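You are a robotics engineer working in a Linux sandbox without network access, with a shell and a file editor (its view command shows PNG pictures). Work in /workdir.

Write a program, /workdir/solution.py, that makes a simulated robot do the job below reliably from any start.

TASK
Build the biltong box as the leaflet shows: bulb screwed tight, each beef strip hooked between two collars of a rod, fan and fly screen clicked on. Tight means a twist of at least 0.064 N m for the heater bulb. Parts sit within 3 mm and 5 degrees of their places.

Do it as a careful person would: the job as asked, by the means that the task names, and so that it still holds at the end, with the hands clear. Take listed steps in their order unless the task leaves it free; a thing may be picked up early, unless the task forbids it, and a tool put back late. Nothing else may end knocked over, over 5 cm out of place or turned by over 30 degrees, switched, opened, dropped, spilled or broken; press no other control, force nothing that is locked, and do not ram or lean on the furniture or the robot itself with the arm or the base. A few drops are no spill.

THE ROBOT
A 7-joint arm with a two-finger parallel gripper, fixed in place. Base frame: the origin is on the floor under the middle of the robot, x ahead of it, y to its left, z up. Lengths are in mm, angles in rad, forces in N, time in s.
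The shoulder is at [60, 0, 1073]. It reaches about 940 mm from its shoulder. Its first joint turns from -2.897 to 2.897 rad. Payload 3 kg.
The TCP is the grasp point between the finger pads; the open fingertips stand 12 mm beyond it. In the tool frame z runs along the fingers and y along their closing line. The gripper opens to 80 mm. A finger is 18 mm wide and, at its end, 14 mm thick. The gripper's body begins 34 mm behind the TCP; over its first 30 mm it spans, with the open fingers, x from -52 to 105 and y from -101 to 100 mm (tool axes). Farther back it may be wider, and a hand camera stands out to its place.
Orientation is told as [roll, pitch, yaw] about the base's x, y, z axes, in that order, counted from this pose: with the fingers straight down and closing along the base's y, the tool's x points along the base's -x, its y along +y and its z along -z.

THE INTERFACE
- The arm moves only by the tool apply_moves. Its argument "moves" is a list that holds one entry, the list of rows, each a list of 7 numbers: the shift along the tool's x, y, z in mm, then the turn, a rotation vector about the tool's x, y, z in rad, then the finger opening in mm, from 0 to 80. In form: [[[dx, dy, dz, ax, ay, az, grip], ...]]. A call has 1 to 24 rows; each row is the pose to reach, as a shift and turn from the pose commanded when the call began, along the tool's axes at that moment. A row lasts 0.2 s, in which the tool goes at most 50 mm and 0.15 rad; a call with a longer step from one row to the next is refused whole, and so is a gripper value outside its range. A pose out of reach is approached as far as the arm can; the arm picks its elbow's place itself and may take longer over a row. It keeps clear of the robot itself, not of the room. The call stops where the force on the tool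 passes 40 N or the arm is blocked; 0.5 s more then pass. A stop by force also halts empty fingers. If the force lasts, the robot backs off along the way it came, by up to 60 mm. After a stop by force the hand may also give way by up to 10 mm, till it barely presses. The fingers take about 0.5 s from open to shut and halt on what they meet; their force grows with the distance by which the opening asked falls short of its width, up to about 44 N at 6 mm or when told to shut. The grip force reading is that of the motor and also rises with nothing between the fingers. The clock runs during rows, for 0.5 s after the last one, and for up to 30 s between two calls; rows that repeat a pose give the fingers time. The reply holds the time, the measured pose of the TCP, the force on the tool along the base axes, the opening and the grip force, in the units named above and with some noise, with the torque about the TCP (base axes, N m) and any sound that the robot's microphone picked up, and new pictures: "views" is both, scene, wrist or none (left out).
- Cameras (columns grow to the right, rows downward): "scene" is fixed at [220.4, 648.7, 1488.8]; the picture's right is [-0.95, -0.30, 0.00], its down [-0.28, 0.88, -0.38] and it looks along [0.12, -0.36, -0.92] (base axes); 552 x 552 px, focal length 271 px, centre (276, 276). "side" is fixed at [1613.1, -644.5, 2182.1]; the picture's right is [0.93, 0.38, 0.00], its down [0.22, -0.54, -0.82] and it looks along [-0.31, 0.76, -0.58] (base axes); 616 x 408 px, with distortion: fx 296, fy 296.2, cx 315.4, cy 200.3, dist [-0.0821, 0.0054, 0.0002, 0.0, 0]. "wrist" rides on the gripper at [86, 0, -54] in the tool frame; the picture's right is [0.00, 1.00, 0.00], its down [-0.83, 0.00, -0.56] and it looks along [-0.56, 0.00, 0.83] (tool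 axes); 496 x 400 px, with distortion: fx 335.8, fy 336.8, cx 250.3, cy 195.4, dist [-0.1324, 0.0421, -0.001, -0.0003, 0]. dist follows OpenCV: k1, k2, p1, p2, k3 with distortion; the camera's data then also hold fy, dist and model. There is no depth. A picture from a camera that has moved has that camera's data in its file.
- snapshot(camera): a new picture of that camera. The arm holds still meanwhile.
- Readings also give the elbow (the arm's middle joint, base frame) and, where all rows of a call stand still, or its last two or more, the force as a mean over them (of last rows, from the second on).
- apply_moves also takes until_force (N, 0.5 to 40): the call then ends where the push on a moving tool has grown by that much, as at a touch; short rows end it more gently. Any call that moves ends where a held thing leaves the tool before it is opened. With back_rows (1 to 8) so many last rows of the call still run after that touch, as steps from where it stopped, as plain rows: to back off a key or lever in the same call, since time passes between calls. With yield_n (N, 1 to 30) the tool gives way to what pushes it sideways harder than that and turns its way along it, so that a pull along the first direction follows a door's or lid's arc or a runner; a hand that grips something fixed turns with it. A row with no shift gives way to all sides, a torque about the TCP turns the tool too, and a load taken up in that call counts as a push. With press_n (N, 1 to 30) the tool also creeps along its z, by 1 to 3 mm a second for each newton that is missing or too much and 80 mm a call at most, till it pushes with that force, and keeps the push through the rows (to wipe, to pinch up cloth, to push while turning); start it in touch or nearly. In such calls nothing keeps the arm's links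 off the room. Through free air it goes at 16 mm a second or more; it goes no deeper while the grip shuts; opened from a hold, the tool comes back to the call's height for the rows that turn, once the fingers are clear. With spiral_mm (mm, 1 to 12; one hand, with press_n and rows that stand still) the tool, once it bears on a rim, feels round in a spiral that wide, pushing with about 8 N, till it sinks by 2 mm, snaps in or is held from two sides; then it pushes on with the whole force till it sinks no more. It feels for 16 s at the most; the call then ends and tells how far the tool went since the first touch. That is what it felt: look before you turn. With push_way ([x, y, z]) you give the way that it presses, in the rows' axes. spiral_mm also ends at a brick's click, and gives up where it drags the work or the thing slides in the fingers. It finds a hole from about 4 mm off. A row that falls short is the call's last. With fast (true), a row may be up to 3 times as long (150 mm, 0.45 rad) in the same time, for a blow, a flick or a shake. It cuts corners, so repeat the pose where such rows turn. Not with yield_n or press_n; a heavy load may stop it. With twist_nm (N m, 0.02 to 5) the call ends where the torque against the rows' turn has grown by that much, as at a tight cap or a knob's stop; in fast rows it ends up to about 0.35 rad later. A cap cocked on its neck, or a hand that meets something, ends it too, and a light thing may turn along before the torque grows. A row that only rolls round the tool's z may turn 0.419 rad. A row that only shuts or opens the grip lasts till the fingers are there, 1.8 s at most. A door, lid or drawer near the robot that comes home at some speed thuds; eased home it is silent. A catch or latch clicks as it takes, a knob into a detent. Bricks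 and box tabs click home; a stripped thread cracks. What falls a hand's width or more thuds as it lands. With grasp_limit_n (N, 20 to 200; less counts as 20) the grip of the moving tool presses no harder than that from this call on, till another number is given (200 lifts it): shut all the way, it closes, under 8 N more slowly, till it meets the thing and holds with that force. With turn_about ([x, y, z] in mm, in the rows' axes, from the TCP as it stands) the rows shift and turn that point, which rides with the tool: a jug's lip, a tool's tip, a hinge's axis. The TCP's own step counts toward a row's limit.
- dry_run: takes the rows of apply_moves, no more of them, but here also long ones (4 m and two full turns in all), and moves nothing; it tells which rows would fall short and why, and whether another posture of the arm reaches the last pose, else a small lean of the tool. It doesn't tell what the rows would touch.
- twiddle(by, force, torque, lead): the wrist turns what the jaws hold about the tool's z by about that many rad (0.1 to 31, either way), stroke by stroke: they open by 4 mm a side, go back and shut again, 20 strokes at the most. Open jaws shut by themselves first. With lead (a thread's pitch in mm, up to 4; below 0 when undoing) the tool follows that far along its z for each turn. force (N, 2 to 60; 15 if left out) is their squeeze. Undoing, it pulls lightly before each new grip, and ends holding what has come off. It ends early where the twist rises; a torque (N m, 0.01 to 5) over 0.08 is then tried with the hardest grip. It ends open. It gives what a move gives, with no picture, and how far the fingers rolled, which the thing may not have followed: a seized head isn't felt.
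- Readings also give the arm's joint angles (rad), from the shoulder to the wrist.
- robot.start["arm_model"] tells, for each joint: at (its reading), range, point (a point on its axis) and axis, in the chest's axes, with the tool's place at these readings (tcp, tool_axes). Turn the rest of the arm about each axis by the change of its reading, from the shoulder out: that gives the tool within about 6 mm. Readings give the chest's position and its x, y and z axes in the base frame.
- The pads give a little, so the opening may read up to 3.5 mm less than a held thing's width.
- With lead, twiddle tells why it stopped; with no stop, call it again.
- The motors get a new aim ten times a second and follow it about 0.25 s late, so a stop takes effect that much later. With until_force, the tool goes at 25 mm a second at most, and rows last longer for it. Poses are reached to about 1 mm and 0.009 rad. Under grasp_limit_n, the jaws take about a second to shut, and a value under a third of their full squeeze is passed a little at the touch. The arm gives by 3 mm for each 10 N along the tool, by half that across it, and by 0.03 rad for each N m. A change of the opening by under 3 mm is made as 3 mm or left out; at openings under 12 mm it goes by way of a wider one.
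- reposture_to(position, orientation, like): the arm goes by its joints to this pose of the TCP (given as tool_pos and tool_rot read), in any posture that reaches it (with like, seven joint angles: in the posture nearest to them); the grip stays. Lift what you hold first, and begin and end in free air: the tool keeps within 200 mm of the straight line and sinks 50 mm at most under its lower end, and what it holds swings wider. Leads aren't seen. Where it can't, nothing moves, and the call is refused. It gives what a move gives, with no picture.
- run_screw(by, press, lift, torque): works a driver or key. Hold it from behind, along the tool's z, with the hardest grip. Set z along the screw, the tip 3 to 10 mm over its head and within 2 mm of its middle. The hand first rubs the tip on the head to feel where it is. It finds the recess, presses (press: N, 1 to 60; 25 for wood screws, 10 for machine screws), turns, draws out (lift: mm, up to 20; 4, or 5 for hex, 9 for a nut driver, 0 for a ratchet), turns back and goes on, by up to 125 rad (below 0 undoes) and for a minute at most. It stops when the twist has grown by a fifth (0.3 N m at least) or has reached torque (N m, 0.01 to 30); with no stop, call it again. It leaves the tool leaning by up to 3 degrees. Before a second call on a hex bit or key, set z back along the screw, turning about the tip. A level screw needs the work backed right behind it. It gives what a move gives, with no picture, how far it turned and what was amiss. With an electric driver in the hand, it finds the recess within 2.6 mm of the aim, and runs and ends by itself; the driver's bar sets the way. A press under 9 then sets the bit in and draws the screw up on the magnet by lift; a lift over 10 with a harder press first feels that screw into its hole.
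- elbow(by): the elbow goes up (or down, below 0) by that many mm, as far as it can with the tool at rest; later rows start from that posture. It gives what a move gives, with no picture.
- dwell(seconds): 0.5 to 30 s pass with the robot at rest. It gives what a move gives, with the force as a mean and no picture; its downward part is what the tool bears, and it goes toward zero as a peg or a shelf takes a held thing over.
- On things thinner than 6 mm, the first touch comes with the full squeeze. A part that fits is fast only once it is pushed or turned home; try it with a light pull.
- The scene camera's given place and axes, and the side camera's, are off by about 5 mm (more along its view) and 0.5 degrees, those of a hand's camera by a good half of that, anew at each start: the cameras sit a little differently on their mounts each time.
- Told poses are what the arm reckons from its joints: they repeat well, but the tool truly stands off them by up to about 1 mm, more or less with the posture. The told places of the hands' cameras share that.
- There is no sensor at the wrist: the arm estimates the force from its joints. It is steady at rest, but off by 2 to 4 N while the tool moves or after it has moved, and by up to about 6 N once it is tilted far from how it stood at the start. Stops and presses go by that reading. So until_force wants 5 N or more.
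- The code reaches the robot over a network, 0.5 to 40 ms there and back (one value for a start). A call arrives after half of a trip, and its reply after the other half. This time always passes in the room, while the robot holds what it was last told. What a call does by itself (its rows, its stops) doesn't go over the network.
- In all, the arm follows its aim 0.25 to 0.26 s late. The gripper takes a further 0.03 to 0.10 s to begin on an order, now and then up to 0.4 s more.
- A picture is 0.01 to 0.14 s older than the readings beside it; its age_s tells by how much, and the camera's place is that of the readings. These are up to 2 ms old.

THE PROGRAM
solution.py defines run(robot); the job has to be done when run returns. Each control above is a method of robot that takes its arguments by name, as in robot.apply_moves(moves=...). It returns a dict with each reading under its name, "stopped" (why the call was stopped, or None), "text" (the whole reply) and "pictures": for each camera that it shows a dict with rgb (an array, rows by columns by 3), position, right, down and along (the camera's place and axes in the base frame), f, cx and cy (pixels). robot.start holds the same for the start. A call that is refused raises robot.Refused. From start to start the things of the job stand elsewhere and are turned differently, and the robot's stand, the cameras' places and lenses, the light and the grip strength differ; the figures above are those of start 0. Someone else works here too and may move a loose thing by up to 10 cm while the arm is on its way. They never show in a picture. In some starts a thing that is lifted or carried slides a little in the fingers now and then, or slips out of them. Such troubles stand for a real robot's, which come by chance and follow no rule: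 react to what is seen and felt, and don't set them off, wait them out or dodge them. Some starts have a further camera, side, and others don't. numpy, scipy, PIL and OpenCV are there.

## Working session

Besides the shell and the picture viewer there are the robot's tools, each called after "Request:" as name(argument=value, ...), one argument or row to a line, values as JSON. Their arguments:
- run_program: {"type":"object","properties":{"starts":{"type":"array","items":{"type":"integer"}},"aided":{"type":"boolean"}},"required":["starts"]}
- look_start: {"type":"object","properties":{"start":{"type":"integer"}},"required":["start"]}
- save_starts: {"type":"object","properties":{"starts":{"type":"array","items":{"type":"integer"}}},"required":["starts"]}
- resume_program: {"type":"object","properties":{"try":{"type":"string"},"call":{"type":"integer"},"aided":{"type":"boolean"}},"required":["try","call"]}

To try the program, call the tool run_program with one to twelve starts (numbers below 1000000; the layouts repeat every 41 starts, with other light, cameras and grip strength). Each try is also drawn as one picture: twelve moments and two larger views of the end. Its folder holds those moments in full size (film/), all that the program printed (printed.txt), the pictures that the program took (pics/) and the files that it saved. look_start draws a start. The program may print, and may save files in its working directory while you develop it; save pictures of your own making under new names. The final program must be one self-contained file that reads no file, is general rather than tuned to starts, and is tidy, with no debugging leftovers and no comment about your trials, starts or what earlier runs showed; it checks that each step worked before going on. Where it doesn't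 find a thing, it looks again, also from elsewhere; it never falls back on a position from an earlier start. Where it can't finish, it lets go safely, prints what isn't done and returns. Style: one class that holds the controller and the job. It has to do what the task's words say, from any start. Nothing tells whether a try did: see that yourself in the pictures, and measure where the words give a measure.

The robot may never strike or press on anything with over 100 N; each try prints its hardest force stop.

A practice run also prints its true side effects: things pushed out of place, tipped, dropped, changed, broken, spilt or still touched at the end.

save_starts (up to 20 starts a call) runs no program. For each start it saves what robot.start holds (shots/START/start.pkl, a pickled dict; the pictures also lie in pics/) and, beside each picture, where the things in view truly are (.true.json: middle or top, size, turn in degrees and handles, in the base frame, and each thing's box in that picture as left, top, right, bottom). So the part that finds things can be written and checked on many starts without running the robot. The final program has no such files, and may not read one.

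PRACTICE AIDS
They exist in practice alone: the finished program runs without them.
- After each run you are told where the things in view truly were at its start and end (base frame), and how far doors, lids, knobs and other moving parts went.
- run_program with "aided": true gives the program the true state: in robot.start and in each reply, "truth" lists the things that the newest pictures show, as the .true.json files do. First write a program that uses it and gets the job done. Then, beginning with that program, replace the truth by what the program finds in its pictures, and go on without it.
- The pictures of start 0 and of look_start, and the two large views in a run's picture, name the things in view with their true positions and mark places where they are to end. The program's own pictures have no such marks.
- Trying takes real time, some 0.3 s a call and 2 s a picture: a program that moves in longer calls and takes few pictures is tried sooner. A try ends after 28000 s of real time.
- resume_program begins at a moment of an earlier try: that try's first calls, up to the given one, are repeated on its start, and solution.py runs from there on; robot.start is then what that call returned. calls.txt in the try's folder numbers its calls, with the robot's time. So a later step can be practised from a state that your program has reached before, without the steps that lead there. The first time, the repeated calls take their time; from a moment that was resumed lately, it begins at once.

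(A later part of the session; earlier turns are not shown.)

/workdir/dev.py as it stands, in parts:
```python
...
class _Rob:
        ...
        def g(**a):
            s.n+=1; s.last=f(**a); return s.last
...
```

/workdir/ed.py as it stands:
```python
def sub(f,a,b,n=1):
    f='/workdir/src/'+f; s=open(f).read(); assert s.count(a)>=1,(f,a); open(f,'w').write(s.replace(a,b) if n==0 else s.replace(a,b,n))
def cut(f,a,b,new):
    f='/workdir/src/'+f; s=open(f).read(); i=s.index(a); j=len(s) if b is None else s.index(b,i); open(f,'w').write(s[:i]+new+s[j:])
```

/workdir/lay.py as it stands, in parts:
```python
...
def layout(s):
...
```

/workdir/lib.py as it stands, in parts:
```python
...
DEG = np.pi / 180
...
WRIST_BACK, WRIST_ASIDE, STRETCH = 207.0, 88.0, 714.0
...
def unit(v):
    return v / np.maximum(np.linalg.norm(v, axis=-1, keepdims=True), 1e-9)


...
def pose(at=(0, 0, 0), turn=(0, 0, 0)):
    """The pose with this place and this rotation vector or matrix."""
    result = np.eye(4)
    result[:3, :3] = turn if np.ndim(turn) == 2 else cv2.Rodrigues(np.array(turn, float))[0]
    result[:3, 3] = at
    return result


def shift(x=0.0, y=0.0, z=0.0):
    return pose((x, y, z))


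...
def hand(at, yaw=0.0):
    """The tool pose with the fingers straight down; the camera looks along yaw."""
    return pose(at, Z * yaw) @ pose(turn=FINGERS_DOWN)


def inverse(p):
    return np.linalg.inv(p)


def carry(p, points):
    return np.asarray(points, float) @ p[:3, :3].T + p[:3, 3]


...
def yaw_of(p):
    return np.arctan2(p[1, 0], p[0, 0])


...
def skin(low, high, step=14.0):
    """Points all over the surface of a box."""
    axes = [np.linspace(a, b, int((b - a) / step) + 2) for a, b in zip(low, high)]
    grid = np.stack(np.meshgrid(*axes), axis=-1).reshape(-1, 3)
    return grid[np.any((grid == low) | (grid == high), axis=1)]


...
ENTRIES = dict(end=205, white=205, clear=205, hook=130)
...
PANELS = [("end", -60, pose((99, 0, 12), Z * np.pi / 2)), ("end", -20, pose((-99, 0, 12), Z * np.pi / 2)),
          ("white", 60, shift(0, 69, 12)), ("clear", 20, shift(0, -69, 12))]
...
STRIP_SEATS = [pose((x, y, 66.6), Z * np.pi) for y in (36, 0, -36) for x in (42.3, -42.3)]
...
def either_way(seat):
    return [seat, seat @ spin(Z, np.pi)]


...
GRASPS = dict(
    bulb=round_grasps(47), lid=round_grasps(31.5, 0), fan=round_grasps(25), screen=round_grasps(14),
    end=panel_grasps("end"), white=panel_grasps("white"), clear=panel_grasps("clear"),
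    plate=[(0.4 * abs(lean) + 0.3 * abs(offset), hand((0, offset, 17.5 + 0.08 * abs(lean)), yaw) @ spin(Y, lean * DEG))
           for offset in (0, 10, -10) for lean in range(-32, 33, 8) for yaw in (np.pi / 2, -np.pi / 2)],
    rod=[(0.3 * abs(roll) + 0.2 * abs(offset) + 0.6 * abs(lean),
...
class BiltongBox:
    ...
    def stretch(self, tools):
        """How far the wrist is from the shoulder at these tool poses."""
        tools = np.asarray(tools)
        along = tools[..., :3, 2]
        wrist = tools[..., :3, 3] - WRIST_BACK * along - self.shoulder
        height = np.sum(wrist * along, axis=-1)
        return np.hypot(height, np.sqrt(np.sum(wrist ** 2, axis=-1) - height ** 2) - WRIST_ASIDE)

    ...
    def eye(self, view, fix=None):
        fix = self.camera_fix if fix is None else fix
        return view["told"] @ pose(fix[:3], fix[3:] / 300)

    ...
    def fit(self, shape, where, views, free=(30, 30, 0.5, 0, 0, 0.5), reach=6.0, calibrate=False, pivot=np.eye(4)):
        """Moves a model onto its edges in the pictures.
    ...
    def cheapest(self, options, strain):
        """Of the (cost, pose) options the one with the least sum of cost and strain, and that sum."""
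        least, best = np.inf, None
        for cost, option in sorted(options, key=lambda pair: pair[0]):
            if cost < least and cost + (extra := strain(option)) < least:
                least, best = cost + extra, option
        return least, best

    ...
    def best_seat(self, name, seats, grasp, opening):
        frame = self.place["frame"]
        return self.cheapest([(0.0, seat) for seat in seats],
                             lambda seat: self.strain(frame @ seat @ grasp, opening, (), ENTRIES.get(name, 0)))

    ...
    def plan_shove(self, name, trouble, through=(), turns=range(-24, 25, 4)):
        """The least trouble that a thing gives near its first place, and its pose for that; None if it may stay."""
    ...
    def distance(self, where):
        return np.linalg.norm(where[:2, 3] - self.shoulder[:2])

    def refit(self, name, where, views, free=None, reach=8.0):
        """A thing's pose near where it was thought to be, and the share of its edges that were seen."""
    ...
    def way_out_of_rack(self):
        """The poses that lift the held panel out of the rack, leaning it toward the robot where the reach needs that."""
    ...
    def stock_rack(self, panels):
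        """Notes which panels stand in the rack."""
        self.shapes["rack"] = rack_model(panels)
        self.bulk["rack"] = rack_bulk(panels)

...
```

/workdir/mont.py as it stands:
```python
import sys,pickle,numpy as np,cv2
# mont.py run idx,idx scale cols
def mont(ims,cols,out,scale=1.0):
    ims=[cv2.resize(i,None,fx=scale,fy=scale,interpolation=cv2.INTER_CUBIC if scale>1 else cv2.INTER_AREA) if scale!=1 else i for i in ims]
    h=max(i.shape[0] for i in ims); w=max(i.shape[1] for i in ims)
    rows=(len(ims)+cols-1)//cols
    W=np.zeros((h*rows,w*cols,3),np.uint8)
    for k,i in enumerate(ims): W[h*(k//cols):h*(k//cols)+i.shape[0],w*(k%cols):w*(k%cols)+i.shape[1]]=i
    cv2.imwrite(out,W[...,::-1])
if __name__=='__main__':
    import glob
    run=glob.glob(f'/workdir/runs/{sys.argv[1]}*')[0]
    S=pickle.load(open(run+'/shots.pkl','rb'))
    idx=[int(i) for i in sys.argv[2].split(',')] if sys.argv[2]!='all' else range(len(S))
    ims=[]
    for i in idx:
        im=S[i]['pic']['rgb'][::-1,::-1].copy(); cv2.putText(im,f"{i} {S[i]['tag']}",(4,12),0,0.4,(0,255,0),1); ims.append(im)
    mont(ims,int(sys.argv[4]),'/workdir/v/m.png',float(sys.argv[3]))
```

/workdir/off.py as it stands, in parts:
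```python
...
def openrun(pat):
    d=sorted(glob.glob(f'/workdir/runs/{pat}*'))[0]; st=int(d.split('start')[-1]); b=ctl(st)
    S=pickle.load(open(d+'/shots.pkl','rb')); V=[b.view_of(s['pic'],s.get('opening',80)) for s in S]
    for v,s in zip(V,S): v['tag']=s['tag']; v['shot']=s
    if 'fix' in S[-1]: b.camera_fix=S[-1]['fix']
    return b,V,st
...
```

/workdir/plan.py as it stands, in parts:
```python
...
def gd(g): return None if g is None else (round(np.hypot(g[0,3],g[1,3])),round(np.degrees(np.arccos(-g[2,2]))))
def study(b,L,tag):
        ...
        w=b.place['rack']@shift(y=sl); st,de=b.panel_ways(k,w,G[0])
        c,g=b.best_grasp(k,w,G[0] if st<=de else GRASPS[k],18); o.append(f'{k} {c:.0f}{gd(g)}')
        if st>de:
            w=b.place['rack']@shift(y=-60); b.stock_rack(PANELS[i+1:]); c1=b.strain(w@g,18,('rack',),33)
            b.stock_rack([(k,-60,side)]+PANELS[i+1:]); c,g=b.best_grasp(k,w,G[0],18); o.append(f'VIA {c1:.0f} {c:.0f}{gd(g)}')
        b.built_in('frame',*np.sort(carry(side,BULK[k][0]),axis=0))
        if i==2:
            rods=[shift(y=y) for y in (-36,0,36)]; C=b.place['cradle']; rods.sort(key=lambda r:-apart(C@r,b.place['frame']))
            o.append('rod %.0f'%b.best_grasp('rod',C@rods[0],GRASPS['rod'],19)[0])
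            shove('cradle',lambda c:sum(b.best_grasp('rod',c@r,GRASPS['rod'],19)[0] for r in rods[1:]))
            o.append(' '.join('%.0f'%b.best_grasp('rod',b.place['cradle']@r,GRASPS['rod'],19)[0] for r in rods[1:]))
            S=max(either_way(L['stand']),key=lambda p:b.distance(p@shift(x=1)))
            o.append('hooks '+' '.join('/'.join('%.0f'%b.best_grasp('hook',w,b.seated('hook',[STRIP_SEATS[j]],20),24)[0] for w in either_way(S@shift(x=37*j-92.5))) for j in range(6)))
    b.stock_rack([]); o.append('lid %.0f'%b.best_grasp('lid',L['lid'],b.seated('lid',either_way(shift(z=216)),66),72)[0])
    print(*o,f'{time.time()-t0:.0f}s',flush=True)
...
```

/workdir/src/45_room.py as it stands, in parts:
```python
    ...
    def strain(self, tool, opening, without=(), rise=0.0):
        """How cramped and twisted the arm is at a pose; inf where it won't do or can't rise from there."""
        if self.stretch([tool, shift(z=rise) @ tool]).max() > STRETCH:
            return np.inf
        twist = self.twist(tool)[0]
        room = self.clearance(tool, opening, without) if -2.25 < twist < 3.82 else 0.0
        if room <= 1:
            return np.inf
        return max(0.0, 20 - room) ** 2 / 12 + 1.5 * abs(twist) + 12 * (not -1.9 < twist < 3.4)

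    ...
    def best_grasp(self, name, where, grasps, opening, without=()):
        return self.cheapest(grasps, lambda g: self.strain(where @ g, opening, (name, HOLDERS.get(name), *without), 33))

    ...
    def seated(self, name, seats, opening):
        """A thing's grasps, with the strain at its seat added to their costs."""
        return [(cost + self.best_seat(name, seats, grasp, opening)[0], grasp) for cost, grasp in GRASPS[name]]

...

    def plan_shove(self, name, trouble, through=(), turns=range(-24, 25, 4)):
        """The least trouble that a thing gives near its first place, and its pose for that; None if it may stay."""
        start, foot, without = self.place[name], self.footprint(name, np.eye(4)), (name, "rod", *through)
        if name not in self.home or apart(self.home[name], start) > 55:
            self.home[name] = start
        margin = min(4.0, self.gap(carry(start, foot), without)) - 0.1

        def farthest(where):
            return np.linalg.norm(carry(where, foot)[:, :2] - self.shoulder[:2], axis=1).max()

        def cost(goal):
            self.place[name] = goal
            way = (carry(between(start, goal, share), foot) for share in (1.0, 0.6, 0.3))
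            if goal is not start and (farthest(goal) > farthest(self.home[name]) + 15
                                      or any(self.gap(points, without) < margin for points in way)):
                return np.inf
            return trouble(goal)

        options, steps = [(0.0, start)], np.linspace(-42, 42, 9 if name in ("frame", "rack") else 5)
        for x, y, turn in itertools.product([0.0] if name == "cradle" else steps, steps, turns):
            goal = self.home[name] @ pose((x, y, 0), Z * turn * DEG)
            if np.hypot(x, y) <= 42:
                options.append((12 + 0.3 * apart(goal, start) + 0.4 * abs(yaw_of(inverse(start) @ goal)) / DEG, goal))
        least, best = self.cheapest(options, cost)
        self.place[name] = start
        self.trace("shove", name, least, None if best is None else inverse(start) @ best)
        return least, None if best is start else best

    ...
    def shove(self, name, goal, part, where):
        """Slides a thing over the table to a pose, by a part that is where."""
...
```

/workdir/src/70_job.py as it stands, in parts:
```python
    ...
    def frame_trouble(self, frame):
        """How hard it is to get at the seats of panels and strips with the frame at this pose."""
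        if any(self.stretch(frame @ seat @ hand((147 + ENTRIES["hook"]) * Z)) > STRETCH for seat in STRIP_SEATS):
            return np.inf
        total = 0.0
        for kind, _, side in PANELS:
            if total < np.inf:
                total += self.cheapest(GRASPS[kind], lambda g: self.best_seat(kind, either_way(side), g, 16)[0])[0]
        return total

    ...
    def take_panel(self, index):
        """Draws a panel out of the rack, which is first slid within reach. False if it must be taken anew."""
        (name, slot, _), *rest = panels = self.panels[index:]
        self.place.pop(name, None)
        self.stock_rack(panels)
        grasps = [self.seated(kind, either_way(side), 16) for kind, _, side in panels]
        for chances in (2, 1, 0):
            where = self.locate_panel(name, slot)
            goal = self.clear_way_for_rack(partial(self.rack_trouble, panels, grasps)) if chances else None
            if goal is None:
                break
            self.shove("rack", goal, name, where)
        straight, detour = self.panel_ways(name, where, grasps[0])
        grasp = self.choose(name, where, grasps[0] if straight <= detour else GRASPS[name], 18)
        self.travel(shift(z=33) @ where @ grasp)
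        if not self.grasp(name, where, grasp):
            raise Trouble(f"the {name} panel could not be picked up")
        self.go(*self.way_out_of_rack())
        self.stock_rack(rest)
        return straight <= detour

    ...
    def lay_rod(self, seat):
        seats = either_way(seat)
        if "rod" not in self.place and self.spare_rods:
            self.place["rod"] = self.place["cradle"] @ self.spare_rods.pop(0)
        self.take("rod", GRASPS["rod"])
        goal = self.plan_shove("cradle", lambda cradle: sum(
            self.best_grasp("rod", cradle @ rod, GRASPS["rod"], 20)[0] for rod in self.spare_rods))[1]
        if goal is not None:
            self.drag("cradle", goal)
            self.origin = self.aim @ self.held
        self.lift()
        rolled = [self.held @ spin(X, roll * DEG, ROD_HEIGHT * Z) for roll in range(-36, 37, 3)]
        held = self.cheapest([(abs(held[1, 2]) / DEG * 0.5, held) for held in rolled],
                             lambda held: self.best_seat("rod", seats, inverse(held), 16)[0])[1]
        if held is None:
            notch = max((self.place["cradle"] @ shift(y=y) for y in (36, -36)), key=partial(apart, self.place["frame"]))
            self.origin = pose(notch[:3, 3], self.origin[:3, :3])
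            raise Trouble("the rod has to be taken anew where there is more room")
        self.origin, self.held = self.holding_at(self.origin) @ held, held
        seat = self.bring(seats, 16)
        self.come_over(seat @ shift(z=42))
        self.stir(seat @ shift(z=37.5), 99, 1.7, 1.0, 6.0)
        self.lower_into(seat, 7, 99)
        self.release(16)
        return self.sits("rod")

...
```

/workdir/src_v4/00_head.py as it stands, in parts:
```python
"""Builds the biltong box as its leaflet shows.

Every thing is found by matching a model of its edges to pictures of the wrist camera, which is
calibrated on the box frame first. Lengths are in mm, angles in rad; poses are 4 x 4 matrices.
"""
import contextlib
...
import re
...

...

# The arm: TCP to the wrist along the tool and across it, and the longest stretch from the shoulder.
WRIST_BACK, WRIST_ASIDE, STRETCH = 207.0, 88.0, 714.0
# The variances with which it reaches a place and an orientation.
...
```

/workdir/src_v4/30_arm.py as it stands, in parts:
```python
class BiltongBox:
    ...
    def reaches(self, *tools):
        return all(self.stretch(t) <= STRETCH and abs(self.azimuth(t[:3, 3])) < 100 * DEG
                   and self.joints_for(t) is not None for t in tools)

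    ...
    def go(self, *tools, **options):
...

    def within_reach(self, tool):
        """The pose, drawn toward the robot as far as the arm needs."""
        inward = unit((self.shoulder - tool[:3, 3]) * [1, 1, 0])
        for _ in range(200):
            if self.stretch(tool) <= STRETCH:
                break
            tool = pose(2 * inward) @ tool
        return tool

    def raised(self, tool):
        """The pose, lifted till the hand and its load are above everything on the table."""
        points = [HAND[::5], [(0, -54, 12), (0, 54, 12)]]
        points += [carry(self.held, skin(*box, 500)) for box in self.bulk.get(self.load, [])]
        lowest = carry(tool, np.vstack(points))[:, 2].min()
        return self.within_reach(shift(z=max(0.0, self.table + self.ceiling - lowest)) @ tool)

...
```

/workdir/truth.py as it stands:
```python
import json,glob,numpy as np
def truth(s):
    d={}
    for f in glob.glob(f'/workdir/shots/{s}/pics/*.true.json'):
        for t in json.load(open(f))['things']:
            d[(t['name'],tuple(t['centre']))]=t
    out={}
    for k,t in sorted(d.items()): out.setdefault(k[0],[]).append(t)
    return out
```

```bash
cd /workdir; cat > t20.py <<'E'
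from lay import *
import sys
for s in map(int,sys.argv[1:]):
    b,L,ys=layout(s); b.place=dict(L); del b.place['plate']; b.stock_rack(PANELS); F=L['frame']
    print(s,'frame r %.0f'%b.distance(F),'rack r %.0f'%b.distance(L['rack']))
    for lim in (0,18,35,66):
        G={k:[(c,g) for c,g in GRASPS[k] if abs(g[0,3])<=lim+1] for k in('end','white','clear')}
        def tr(frame):
            if any(b.stretch(frame @ seat @ hand((147 + ENTRIES["hook"]) * Z)) > STRETCH for seat in STRIP_SEATS): return np.inf
            t=0
            for k,_,side in PANELS[::-1]:
                if t<np.inf: t+=b.cheapest(G[k],lambda g:b.best_seat(k,either_way(side),g,16)[0])[0]
            return t
        c,p=b.plan_shove('frame',tr); q=None if p is None else inverse(F)@p
        print('  ',lim,'%.0f'%c,None if q is None else (q[:2,3].round(),round(yaw_of(q)/DEG)),flush=True)
E
(python3 t20.py 4 18 > /tmp/a.txt & python3 t20.py 5 1 0 > /tmp/b.txt; wait); cat /tmp/a.txt /tmp/b.txt; python3 lay.py | cut -c1-130
```

```text
4 frame r 740 rack r 871
   0 48 (array([ 0., 32.]), -8)
   18 48 (array([ 0., 32.]), -8)
   35 48 (array([ 0., 32.]), -8)
   66 48 (array([ 0., 32.]), -8)
18 frame r 671 rack r 872
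   0 26 (array([32.,  0.]), 0)
   18 26 (array([32.,  0.]), 0)
   35 26 (array([32.,  0.]), 0)
   66 26 (array([32.,  0.]), 0)
5 frame r 741 rack r 859
   0 42 (array([-21.,  32.]), 4)
   18 42 (array([-21.,  32.]), 4)
   35 42 (array([-21.,  32.]), 4)
   66 42 (array([-21.,  32.]), 4)
1 frame r 683 rack r 792
   0 17 None
   18 17 None
   35 17 None
   66 17 None
0 frame r 680 rack r 773
   0 9 None
   18 9 None
   35 9 None
   66 9 None
0 rack r 773 rel -13 az 64| frame r 680 rel -14 | stand r 747 rel 22 | plate r 650 lid r 598 rods r 488 [-120.  -80.  -40.   -0.]
1 rack r 792 rel -6 az 69| frame r 683 rel -7 | stand r 700 rel 27 | plate r 640 lid r 614 rods r 493 [-119.  -80.  -39.    0.]
2 rack r 733 rel -42 az 76| frame r 567 rel -10 | stand r 619 rel 20 | plate r 567 lid r 535 rods r 372 [-120.  -81.  -40.    0.]
3 rack r 739 rel -34 az 67| frame r 610 rel -178 | stand r 666 rel 31 | plate r 694 lid r 557 rods r 442 [-121.  -80.  -40.    0.]
4 rack r 871 rel -51 az 74| frame r 740 rel 168 | stand r 704 rel 10 | plate r 764 lid r 736 rods r 535 [-120.  -79.  -39.    0.]
5 rack r 859 rel -24 az 26| frame r 741 rel 158 | stand r 693 rel 13 | plate r 671 lid r 704 rods r 534 [-119.  -79.  -39.    0.]
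6 rack r 785 rel -48 az 64| frame r 670 rel 0 | stand r 709 rel 30 | plate r 647 lid r 578 rods r 473 [-119.  -80.  -40.    0.]
7 rack r 769 rel -28 az 70| frame r 563 rel 13 | stand r 606 rel 27 | plate r 560 lid r 534 rods r 366 [-119.  -79.  -40.   -0.]
8 rack r 676 rel -5 az 67| frame r 506 rel -1 | stand r 628 rel 30 | plate r 611 lid r 523 rods r 348 [-120.  -81.  -40.    0.]
9 rack r 649 rel 12 az 63| frame r 554 rel 0 | stand r 666 rel 40 | plate r 603 lid r 487 rods r 367 [-120.  -80.  -41.    0.]
10 rack r 653 rel -30 az -27| frame r 502 rel 5 | stand r 641 rel 35 | plate r 527 lid r 418 rods r 300 [-120.  -80.  -40.    0.]
11 rack r 781 rel -12 az 72| frame r 583 rel -13 | stand r 650 rel 25 | plate r 674 lid r 562 rods r 422 [-120.  -80.  -40.    0.]
12 rack r 800 rel -26 az 69| frame r 616 rel -18 | stand r 630 rel 18 | plate r 584 lid r 596 rods r 424 [-120.  -80.  -40.    0.]
13 rack r 734 rel -9 az 26| frame r 573 rel -7 | stand r 589 rel 20 | plate r 546 lid r 548 rods r 351 [-119.  -79.  -40.    0.]
14 rack r 700 rel -27 az 17| frame r 493 rel 105 | stand r 639 rel 40 | plate r 534 lid r 433 rods r 297 [-120.  -80.  -40.    0.]
15 rack r 794 rel -19 az 65| frame r 594 rel -162 | stand r 683 rel 25 | plate r 619 lid r 605 rods r 405 [-120.  -79.  -39.   -0.
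16 rack r 654 rel -26 az 66| frame r 537 rel -164 | stand r 669 rel 33 | plate r 603 lid r 486 rods r 360 [-120.  -80.  -40.    0.
17 rack r 782 rel -15 az 65| frame r 644 rel 1 | stand r 715 rel 24 | plate r 662 lid r 626 rods r 462 [-120.  -80.  -40.    0.]
18 rack r 872 rel -25 az 69| frame r 671 rel -96 | stand r 666 rel 16 | plate r 673 lid r 750 rods r 478 [-120.  -79.  -40.    0.]
19 rack r 669 rel -28 az 26| frame r 541 rel -6 | stand r 610 rel 28 | plate r 571 lid r 516 rods r 324 [-120.  -80.  -40.    0.]
```

```bash
cd /workdir; python3 - <<'E'
from ed import *
sub('00_head.py','''# The arm: TCP to the wrist along the tool and across it, and the longest stretch from the shoulder.
WRIST_BACK, WRIST_ASIDE, STRETCH = 207.0, 88.0, 714.0''','''# The arm: TCP to the wrist along the tool and across it, and the wrist's least and greatest distance from the shoulder.
WRIST_BACK, WRIST_ASIDE, FOLDED, STRETCH = 207.0, 88.0, 212.0, 714.0''')
sub('30_arm.py','return all(self.stretch(t) <= STRETCH and','return all(FOLDED <= self.stretch(t) <= STRETCH and')
cut('30_arm.py','    def within_reach','    def raised','''    def within_reach(self, tool):
        """The pose, moved toward the robot or away from it as far as the arm needs."""
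        inward = unit((self.shoulder - tool[:3, 3]) * [1, 1, 0])
        for _ in range(200):
            stretch = self.stretch(tool)
            if FOLDED <= stretch <= STRETCH:
                break
            tool = pose(2 * inward * np.sign(stretch - FOLDED)) @ tool
        return tool

''')
sub('45_room.py','''        if self.stretch([tool, shift(z=rise) @ tool]).max() > STRETCH:
            return np.inf''','''        stretches = self.stretch([tool + shift(z=height) - np.eye(4) for height in (0, rise, 50, 100, 150, 200)])
        if stretches[:2].max() > STRETCH or stretches.min() < FOLDED:
            return np.inf''')
sub('45_room.py','''        def farthest(where):
            return np.linalg.norm(carry(where, foot)[:, :2] - self.shoulder[:2], axis=1).max()

''','''        limit = max(690.0, self.span(name, self.home[name])[1] + 15)

''')
sub('45_room.py','''(farthest(goal) > farthest(self.home[name]) + 15''','''(self.span(name, goal)[1] > limit''')
sub('45_room.py','''    def plan_shove(''','''    def span(self, name, where):
        """How near to the robot and how far from it the foot of a thing is at a pose."""
        corners = carry(where, skin(*self.bulk[name][0], 40))
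        distances = np.linalg.norm(corners[:, :2] - self.shoulder[:2], axis=1)
        return distances.min(), distances.max()

    def plan_shove(''')
sub('45_room.py','''        return [(cost + self.best_seat(name, seats, grasp, opening)[0], grasp) for cost, grasp in GRASPS[name]]''','''        return [(cost + 0.02 * grasp[0, 3] ** 2 + self.best_seat(name, seats, grasp, opening)[0], grasp)
                for cost, grasp in GRASPS[name]]''')
sub('45_room.py','''"""A thing's grasps, with the strain at its seat added to their costs."""''','''"""A thing's grasps with the strain at its seat added to their costs; held off its middle, it could tip there."""''')
sub('70_job.py','''        """How hard it is to get at the seats of panels and strips with the frame at this pose."""''','''        """How hard it is to get at the seats of panels and strips, and at the rods, with the frame at this pose."""''')
sub('70_job.py','''        total = 0.0
        for kind, _, side in PANELS:
            if total < np.inf:
                total += self.cheapest(GRASPS[kind], lambda g: self.best_seat(kind, either_way(side), g, 16)[0])[0]''','''        total = 2 * max(0.0, 430 - self.span("frame", frame)[0])
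        for kind, _, side in PANELS:
            if total < np.inf:
                total += self.cheapest(GRASPS[kind], lambda g: self.best_seat(kind, either_way(side), g, 16)[0])[0]''')
sub('70_job.py','''        goal = self.plan_shove("cradle", lambda cradle: sum(
            self.best_grasp("rod", cradle @ rod, GRASPS["rod"], 20)[0] for rod in self.spare_rods))[1]''','''        handle = inverse(self.place["cradle"]) @ self.aim
        goal = self.plan_shove("cradle", lambda cradle: self.strain(cradle @ handle, 12, ("cradle",)) + sum(
            self.best_grasp("rod", cradle @ rod, GRASPS["rod"], 20)[0] for rod in self.spare_rods))[1]''')
sub('70_job.py','''        self.go(*self.way_out_of_rack())
        self.stock_rack(rest)''','''        way, self.origin = self.way_out_of_rack(), self.place["rack"] @ shift(y=slot)
        self.go(*way)
        self.stock_rack(rest)''')
E
python3 - <<'E'
s=open('/workdir/plan.py').read()
s=s.replace("""            o.append('rod %.0f'%b.best_grasp('rod',C@rods[0],GRASPS['rod'],19)[0])
            shove('cradle',lambda c:sum(""","""            c0,g0=b.best_grasp('rod',C@rods[0],GRASPS['rod'],20); o.append('rod %.0f'%c0+str(gd(g0)))
            shove('cradle',lambda c:b.strain(c@rods[0]@g0,12,('cradle',))+sum(""")
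open('/workdir/plan.py','w').write(s)
E
./build.sh exp.py; (python3 plan.py 14 16 10 19 8 13 9 2 7 4 > /tmp/a.txt &  python3 plan.py 18 5 1 0 12 15 17 11 6 3 > /tmp/b.txt; wait); cat /tmp/a.txt /tmp/b.txt
```

```text
14 plate 8(0, 16) rest 37 frame(42, 0, -12) ft 17 end 5(0, 0) end 5(0, 0) white 3(0, 0) rod 16(42, 12) cradle(0, 0, 24) 3 4 hooks 25/20 25/20 6/1 6/1 6/1 6/1 clear 3(0, 0) lid 1 26s
16 plate 16(0, 16) rest 37 ft 5 end 3(0, 0) end 4(0, 0) white 5(0, 0) rod 2(0, 0) cradle(0, 0, -8) 7 31 hooks 22/22 21/23 3/4 3/4 3/3 3/4 clear 5(0, 0) lid 1 16s
10 plate 24(0, 16) rest 37 frame(0, 10, -4) ft 6 end 3(0, 0) end 3(0, 0) white 5(0, 0) rod 20(42, 13) 4 2 hooks 22/22 22/22 3/3 3/3 3/3 3/3 clear 5(0, 0) lid 2 8s
19 plate 17(0, 16) rest 38 ft 5 end 3(0, 0) end 3(0, 0) white 5(0, 0) rod 8(1, 12) 2 2 hooks 22/22 22/22 3/3 3/3 3/3 3/3 clear 5(0, 0) lid 1 4s
8 plate 19(0, 24) rest 38 ft 19 end 4(0, 0) end 4(0, 0) white 6(0, 0) rod 4(1, 6) 11 26 hooks 22/22 22/22 3/3 3/3 3/3 3/3 clear 6(0, 0) lid 1 16s
13 plate 31(10, 24) rest 38 ft 5 end 4(0, 0) end 4(0, 0) white 6(0, 0) rod 4(1, 6) 2 2 hooks 22/22 21/22 3/3 3/3 3/3 2/3 clear 6(0, 0) lid 1 6s
9 plate 25(0, 16) rest 37 ft 5 end 4(0, 0) end 4(0, 0) white 6(0, 0) rod 2(0, 0) 2 28 hooks 22/22 22/22 4/3 3/3 3/3 3/3 clear 6(0, 0) lid 1 13s
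2 plate 13(10, 16) rest 38 ft 5 end 3(0, 0) end 3(0, 0) white 5(0, 0) rod 2(0, 0) 2 9 hooks 22/22 21/22 3/3 2/3 3/3 2/3 clear 5(0, 0) lid 1 3s
7 byBulb 12 (-10, 21, 0) 12 plate 20(10, 8) rest 37 ft 5 rack(21, -21, 0) end 3(0, 0) end 3(0, 0) white 5(0, 0) rod 2(0, 0) 2 2 hooks 22/22 22/22 4/3 3/3 3/3 3/3 clear 5(0, 0) lid 2 11s
4 plate 9(0, 16) rest 38 frame(0, 32, -8) ft 23 rack(21, -21, -16) end 9(0, 8) end 23(18, 8) white 38(0, 24) rod 2(0, 0) cradle(0, -42, 24) 2 2 hooks 25/21 22/21 7/2 3/2 7/2 3/2 clear 50(0, 32) lid 1 384s
18 plate 8(0, 16) rest 39 frame(32, 0, 0) ft 5 rack(21, -32, -12) end 5(0, 0) end 26(0, 16) white 58(66, 32) VIA 41 3(0, 0) rod 10(2, 18) cradle(0, -42, 20) 8 11 hooks 19/24 19/24 1/5 1/5 1/5 1/5 clear 50(0, 32) lid 1 106s
5 plate 12(10, 16) rest 38 frame(-21, 32, 4) ft 18 lid(-21, -21, -8) rack(0, -42, -12) end 3(0, 0) end 9(0, 8) white 53(35, 32) VIA 25 4(0, 0) rod 2(0, 0) cradle(0, -42, 0) 2 7 hooks 26/21 22/21 7/2 3/2 7/2 3/2 clear 48(0, 32) lid 0 100s
1 plate 8(0, 16) rest 38 ft 17 rack(-21, -32, -12) end 3(0, 0) end 4(0, 0) white 35(0, 32) rod 2(0, 0) 2 16 hooks 22/22 22/22 3/3 3/3 3/3 3/3 clear 5(0, 0) lid 1 28s
0 plate 15(10, 24) rest 38 ft 9 rack(11, -21, -4) end 4(0, 0) end 4(0, 0) white 17(0, 16) rod 2(0, 0) cradle(0, -21, 4) 2 5 hooks 21/22 21/22 3/3 2/3 3/3 19/20 clear 5(0, 0) lid 0 21s
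12 plate 21(0, 24) rest 38 ft 5 rack(-10, -31, -24) end 2(0, 0) end 3(0, 0) white 24(0, 8) rod 2(0, 0) cradle(0, -21, 8) 2 7 hooks 21/22 21/34 2/3 2/15 2/3 2/15 clear 5(0, 0) lid 0 36s
15 byBulb 12 (21, -21, 0) 12 plate 13(10, 16) rest 37 ft 5 rack(-10, -32, -24) end 3(0, 0) end 3(0, 0) white 11(0, 8) rod 2(0, 0) cradle(0, -42, -4) 2 2 hooks 22/22 21/22 3/3 2/4 3/3 2/3 clear 5(0, 0) lid 2 29s
17 plate 13(0, 24) rest 38 ft 5 rack(0, -42, -16) end 3(0, 0) end 5(0, 0) white 7(0, 0) rod 2(0, 0) 2 23 hooks 22/22 22/22 3/3 3/3 3/3 8/8 clear 7(0, 0) lid 1 17s
11 plate 13(0, 16) rest 38 ft 5 rack(0, -42, -16) end 3(0, 0) end 4(0, 0) white 5(0, 0) rod 2(0, 0) cradle(0, -42, 0) 2 5 hooks 22/22 21/22 3/3 3/3 3/3 2/3 clear 5(0, 0) lid 1 19s
6 plate 18(10, 16) rest 37 ft 5 rack(10, -10, -20) end 2(0, 0) end 2(0, 0) white 4(0, 0) rod 2(0, 0) 2 7 hooks 22/22 22/22 3/3 3/3 3/3 3/3 clear 4(0, 0) lid 2 15s
3 plate 8(0, 8) ft 5 end 3(0, 0) end 3(0, 0) white 5(0, 0) rod 2(0, 0) cradle(0, -42, -16) 2 7 hooks 22/22 22/22 3/3 3/3 3/3 3/3 clear 5(0, 0) lid 1 12s
```

```bash
cd /workdir; cat > t21.py <<'E'
from off import *
import sys,time
def calib(b,where,close,plan):
    b.camera_fix=np.zeros(6)
    for k,r in plan:
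        where,share=b.fit(b.shapes['frame'],where,close,(30,30,0.3*k,0,0,.5),r,calibrate=k)
    return where,share
rng=np.random.default_rng(0)
for run,far,cl in (('036_start17',0,range(1,7)),('036_start7',0,range(1,7)),('036_start19',0,None),('036_start14',0,None)):
    b,V,st=openrun(run); fix=b.camera_fix.copy(); F=V[10]['shot']['place']['frame'] if run!='036_start17' else V[25]['shot']['place']['frame']
    cl=cl or [i for i,v in enumerate(V[:12]) if i>0 and 'frame' not in v['shot']['place']]
    close=[V[i] for i in cl]; told=[b.eye(v) for v in close]; f0=b.eye(V[far]); res=[]
    for t in range(12):
        e=rng.normal(size=6)*np.array([2.5,2.5,4,2.2,2.2,2.2]); E=inverse(pose(e[:3],e[3:]/300))
        for v,p in zip(close,told): v['told']=p@E
        V[far]['told']=f0@E; b.camera_fix=np.zeros(6)
        w0,s0=b.refit('frame',F,[V[far]],reach=6)
        res.append([s0]+[calib(b,w0,close,p)[1] for p in (((0,8),(1,5),(1,5)),((1,16),(1,8),(1,4)),((1,24),(1,12),(1,5)))])
    print(run,len(cl),fix); print(np.array(res).T)
E
python3 t21.py
```

```text
036_start17 6 [ 2.35 -3.21  5.85  0.42  2.63 -0.74]
[[0.88 0.67 0.48 0.79 0.75 0.92 0.35 0.82 0.9  0.31 0.79 0.74]
 [0.85 0.86 0.44 0.85 0.86 0.86 0.28 0.44 0.86 0.85 0.86 0.41]
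 [0.85 0.86 0.85 0.85 0.86 0.85 0.85 0.86 0.86 0.86 0.85 0.4 ]
 [0.85 0.86 0.85 0.85 0.86 0.85 0.85 0.86 0.86 0.85 0.86 0.86]]
036_start7 6 [ 2.83 -2.94 -0.53 -0.22  0.57 -1.21]
[[0.48 0.83 0.78 0.65 0.52 0.73 0.85 0.78 0.82 0.37 0.64 0.85]
 [0.82 0.82 0.82 0.82 0.82 0.82 0.82 0.82 0.82 0.82 0.82 0.82]
 [0.82 0.82 0.82 0.82 0.82 0.82 0.82 0.82 0.82 0.82 0.82 0.82]
 [0.82 0.82 0.82 0.82 0.82 0.82 0.82 0.82 0.82 0.82 0.82 0.82]]
036_start19 6 [-0.41 -4.68  1.55 -0.03  0.52 -0.46]
[[0.58 0.67 0.42 0.53 0.66 0.62 0.63 0.32 0.62 0.37 0.69 0.58]
 [0.81 0.81 0.81 0.81 0.44 0.81 0.81 0.17 0.81 0.21 0.81 0.81]
 [0.81 0.81 0.81 0.81 0.81 0.81 0.81 0.81 0.81 0.81 0.81 0.81]
 [0.81 0.81 0.81 0.81 0.81 0.81 0.81 0.81 0.81 0.81 0.81 0.81]]
036_start14 7 [-1.    3.86 -3.04  0.83 -0.74  0.79]
[[0.1  0.34 0.35 0.42 0.29 0.33 0.44 0.36 0.47 0.33 0.35 0.42]
 [0.4  0.86 0.27 0.46 0.27 0.3  0.86 0.87 0.86 0.29 0.41 0.33]
 [0.86 0.86 0.86 0.47 0.86 0.86 0.86 0.86 0.86 0.29 0.86 0.86]
 [0.86 0.86 0.86 0.86 0.86 0.86 0.86 0.86 0.86 0.86 0.86 0.86]]
```

```bash
cd /workdir; ls; wc -l src/*.py; cat build.sh; cat full.py; cat dev.py
```

```text
L
S
__pycache__
ba.py
base.py
build.sh
cal_005.npy
cal_006.npy
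dev.py
dv.py
e1.py
e2.py
ed.py
exp.py
fix006.npy
full.py
lay.py
lib.py
mont.py
off.py
pics
plan.py
runs
shots
solution.py
src
src_v1
src_v2
src_v3
src_v4
start0
t1.py
t10.py
t11.py
t12.py
t13.py
t14.py
t15.py
t16.py
t17.py
t18.py
t19.py
t2.py
t20.py
t21.py
t3.py
t4.py
t5.py
t6.py
t7.py
t8.py
t9.py
tl.py
truth.py
v
   33 src/00_head.py
  132 src/10_geom.py
  208 src/20_models.py
  198 src/30_arm.py
  226 src/40_eye.py
  135 src/45_room.py
  153 src/50_find.py
  210 src/60_hand.py
  331 src/70_job.py
    4 src/90_tmp.py
 1630 total
#!/bin/bash
# build.sh [experiment.py]
cd /workdir
if [ -z "$1" ]; then cat src/*.py > solution.py; else cat src/*.py dev.py "$1" > solution.py; fi
cat src/*.py > lib.py
python3 -m py_compile solution.py
TAGS='survey bulb tight plate reach panel0 panel1 panel2 rod0 rod1 rod2 strip0 strip1 strip2 strip3 strip4 strip5 panel3 lid fan fanclick screen screenclick'.split()
def play(b,after=None,until=None):
    S=list(zip(TAGS,b.steps()))
    if after: S=S[TAGS.index(after)+1:]
    try:
        for n,st in S:
            b.tag=n
            if not b.persist(*st): print('GAVE UP',n); b.trace('GAVE UP'); break
            b.dump(n)
            if n==until: break
        else: print('DONE')
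        b.clear_hand()
    finally: b.save()

import pickle as _pk, time as _time, os as _os
_LOG=open('log.txt','w')
def log(*a):
    print(*[fmt(x) if getattr(x,"shape",0)==(4,4) else (round(float(x),2) if isinstance(x,(float,np.floating)) else x) for x in a],file=_LOG,flush=True)
np.set_printoptions(precision=2,suppress=True,linewidth=170)
def fmt(p): return f"{p[:3,3].round(2)} yaw {np.degrees(yaw_of(p)):.2f} z {p[:3,2].round(4).tolist()}"
class _Rob:
    def __init__(s,r): s.r=r; s.start=r.start; s.Refused=r.Refused; s.n=0
    def __getattr__(s,k):
        f=getattr(s.r,k)
        def g(**a):
            s.n+=1; s.last=f(**a); return s.last
        return g
class Dev(BiltongBox):
    shots=[]; tag=''
    def __init__(self,robot): super().__init__(_Rob(robot))
    def trace(self,*a): log(f'[{self.robot.n} p{len(self.shots)-1}]',*a)
    def view_of(self,shot,opening):
        v=super().view_of(shot,opening); self.shots.append(dict(tag=self.tag,pic=shot,opening=opening,fix=self.camera_fix.copy(),place=dict(self.place),load=self.load,held=self.held,fits=[])); v['idx']=len(self.shots)-1; return v
    def fit(self,shape,where,views,*a,**k):
        r=super().fit(shape,where,views,*a,**k)
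        for v in views:
            if 'idx' in v and len(self.shots[v['idx']]['fits'])<14: self.shots[v['idx']]['fits'].append((shape,r[0],np.packbits(v['free'])))
        return r
    def picture(self):
        v=super().picture()
        if self.load:
            key=dict(end='end panel',white='white back',clear='clear front',hook='beef',plate='drip',lid='box lid',bulb='heater bulb',rod='hanging rod',fan='round fan',screen='fly screen')[self.load]
            mid=dict(end=112,white=112,clear=112,hook=88,plate=9.5,lid=14,bulb=26,rod=17.6,fan=14.7,screen=6.5)[self.load]
            exp=carry(self.tool@self.held,mid*Z); T=[np.array(t['centre'])-exp for t in self.robot.last.get('truth',[]) if key in t['name']]
            if T: self.trace('TRUE',self.load,min(T,key=np.linalg.norm)@self.tool[:3,:3])
        return v
    def note_reply(self):
        if 'sound' in self.reply['text'] or 'heard' in self.reply['text'] or (self.reply['stopped'] and 'changed by' not in self.reply['stopped']): self.trace('NOTE',self.reply['stopped'],self.said())
    def save(self): _pk.dump(self.shots,open('shots.pkl','wb'))
    def st(self,*a):
        r=self.reply; m=inverse(self.aim)@self.tool
        self.trace(*a,'z',self.tool[2,3]-740,'F',np.array(r['contact_force']),'T',np.array(r['ft_torque']),'op',r['opening'],r['finger_force'],'q3',r['joint angles'][2],(r['stopped'] or '')[:34],self.said())
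    def said(self):
        keep=[l for l in self.reply['text'].split('\n') if not l.startswith(('joints allow','stopped in','mean force','time_s','tool_','contact_f','ft_tor','opening','finger_f','joint ang','elbow','chest'))]
        return ' | '.join(keep)[:400]
    def dump(self,name):
        _pk.dump({k:v for k,v in self.__dict__.items() if k not in('robot','reply')},open(f'state_{name}_{self.robot.n}.pkl','wb')); self.trace('DUMP',name)
    def load(self,path):
        self.__dict__.update(_pk.load(open(path,'rb')))
def resume(robot,pat):
    import glob
    b=Dev.__new__(Dev); b.robot=_Rob(robot); b.reply=robot.start; path=sorted(glob.glob('/workdir/runs/'+pat))[-1]; b.load(path)
    b.robot.n=int(path.split('_')[-1][:-4])
    b.shapes={'rack':b.shapes['rack'],**{k:(dict(v,solids=b.shapes[k]['solids']) if k in('frame','lid') else v) for k,v in SHAPES.items()}}; b.bulk={**BULK,**{k:b.bulk[k] for k in ('frame','rack','lid')}}
    if 'tool_pos' not in b.reply: b.reply=b.robot.dwell(seconds=0.5)
    return b
```

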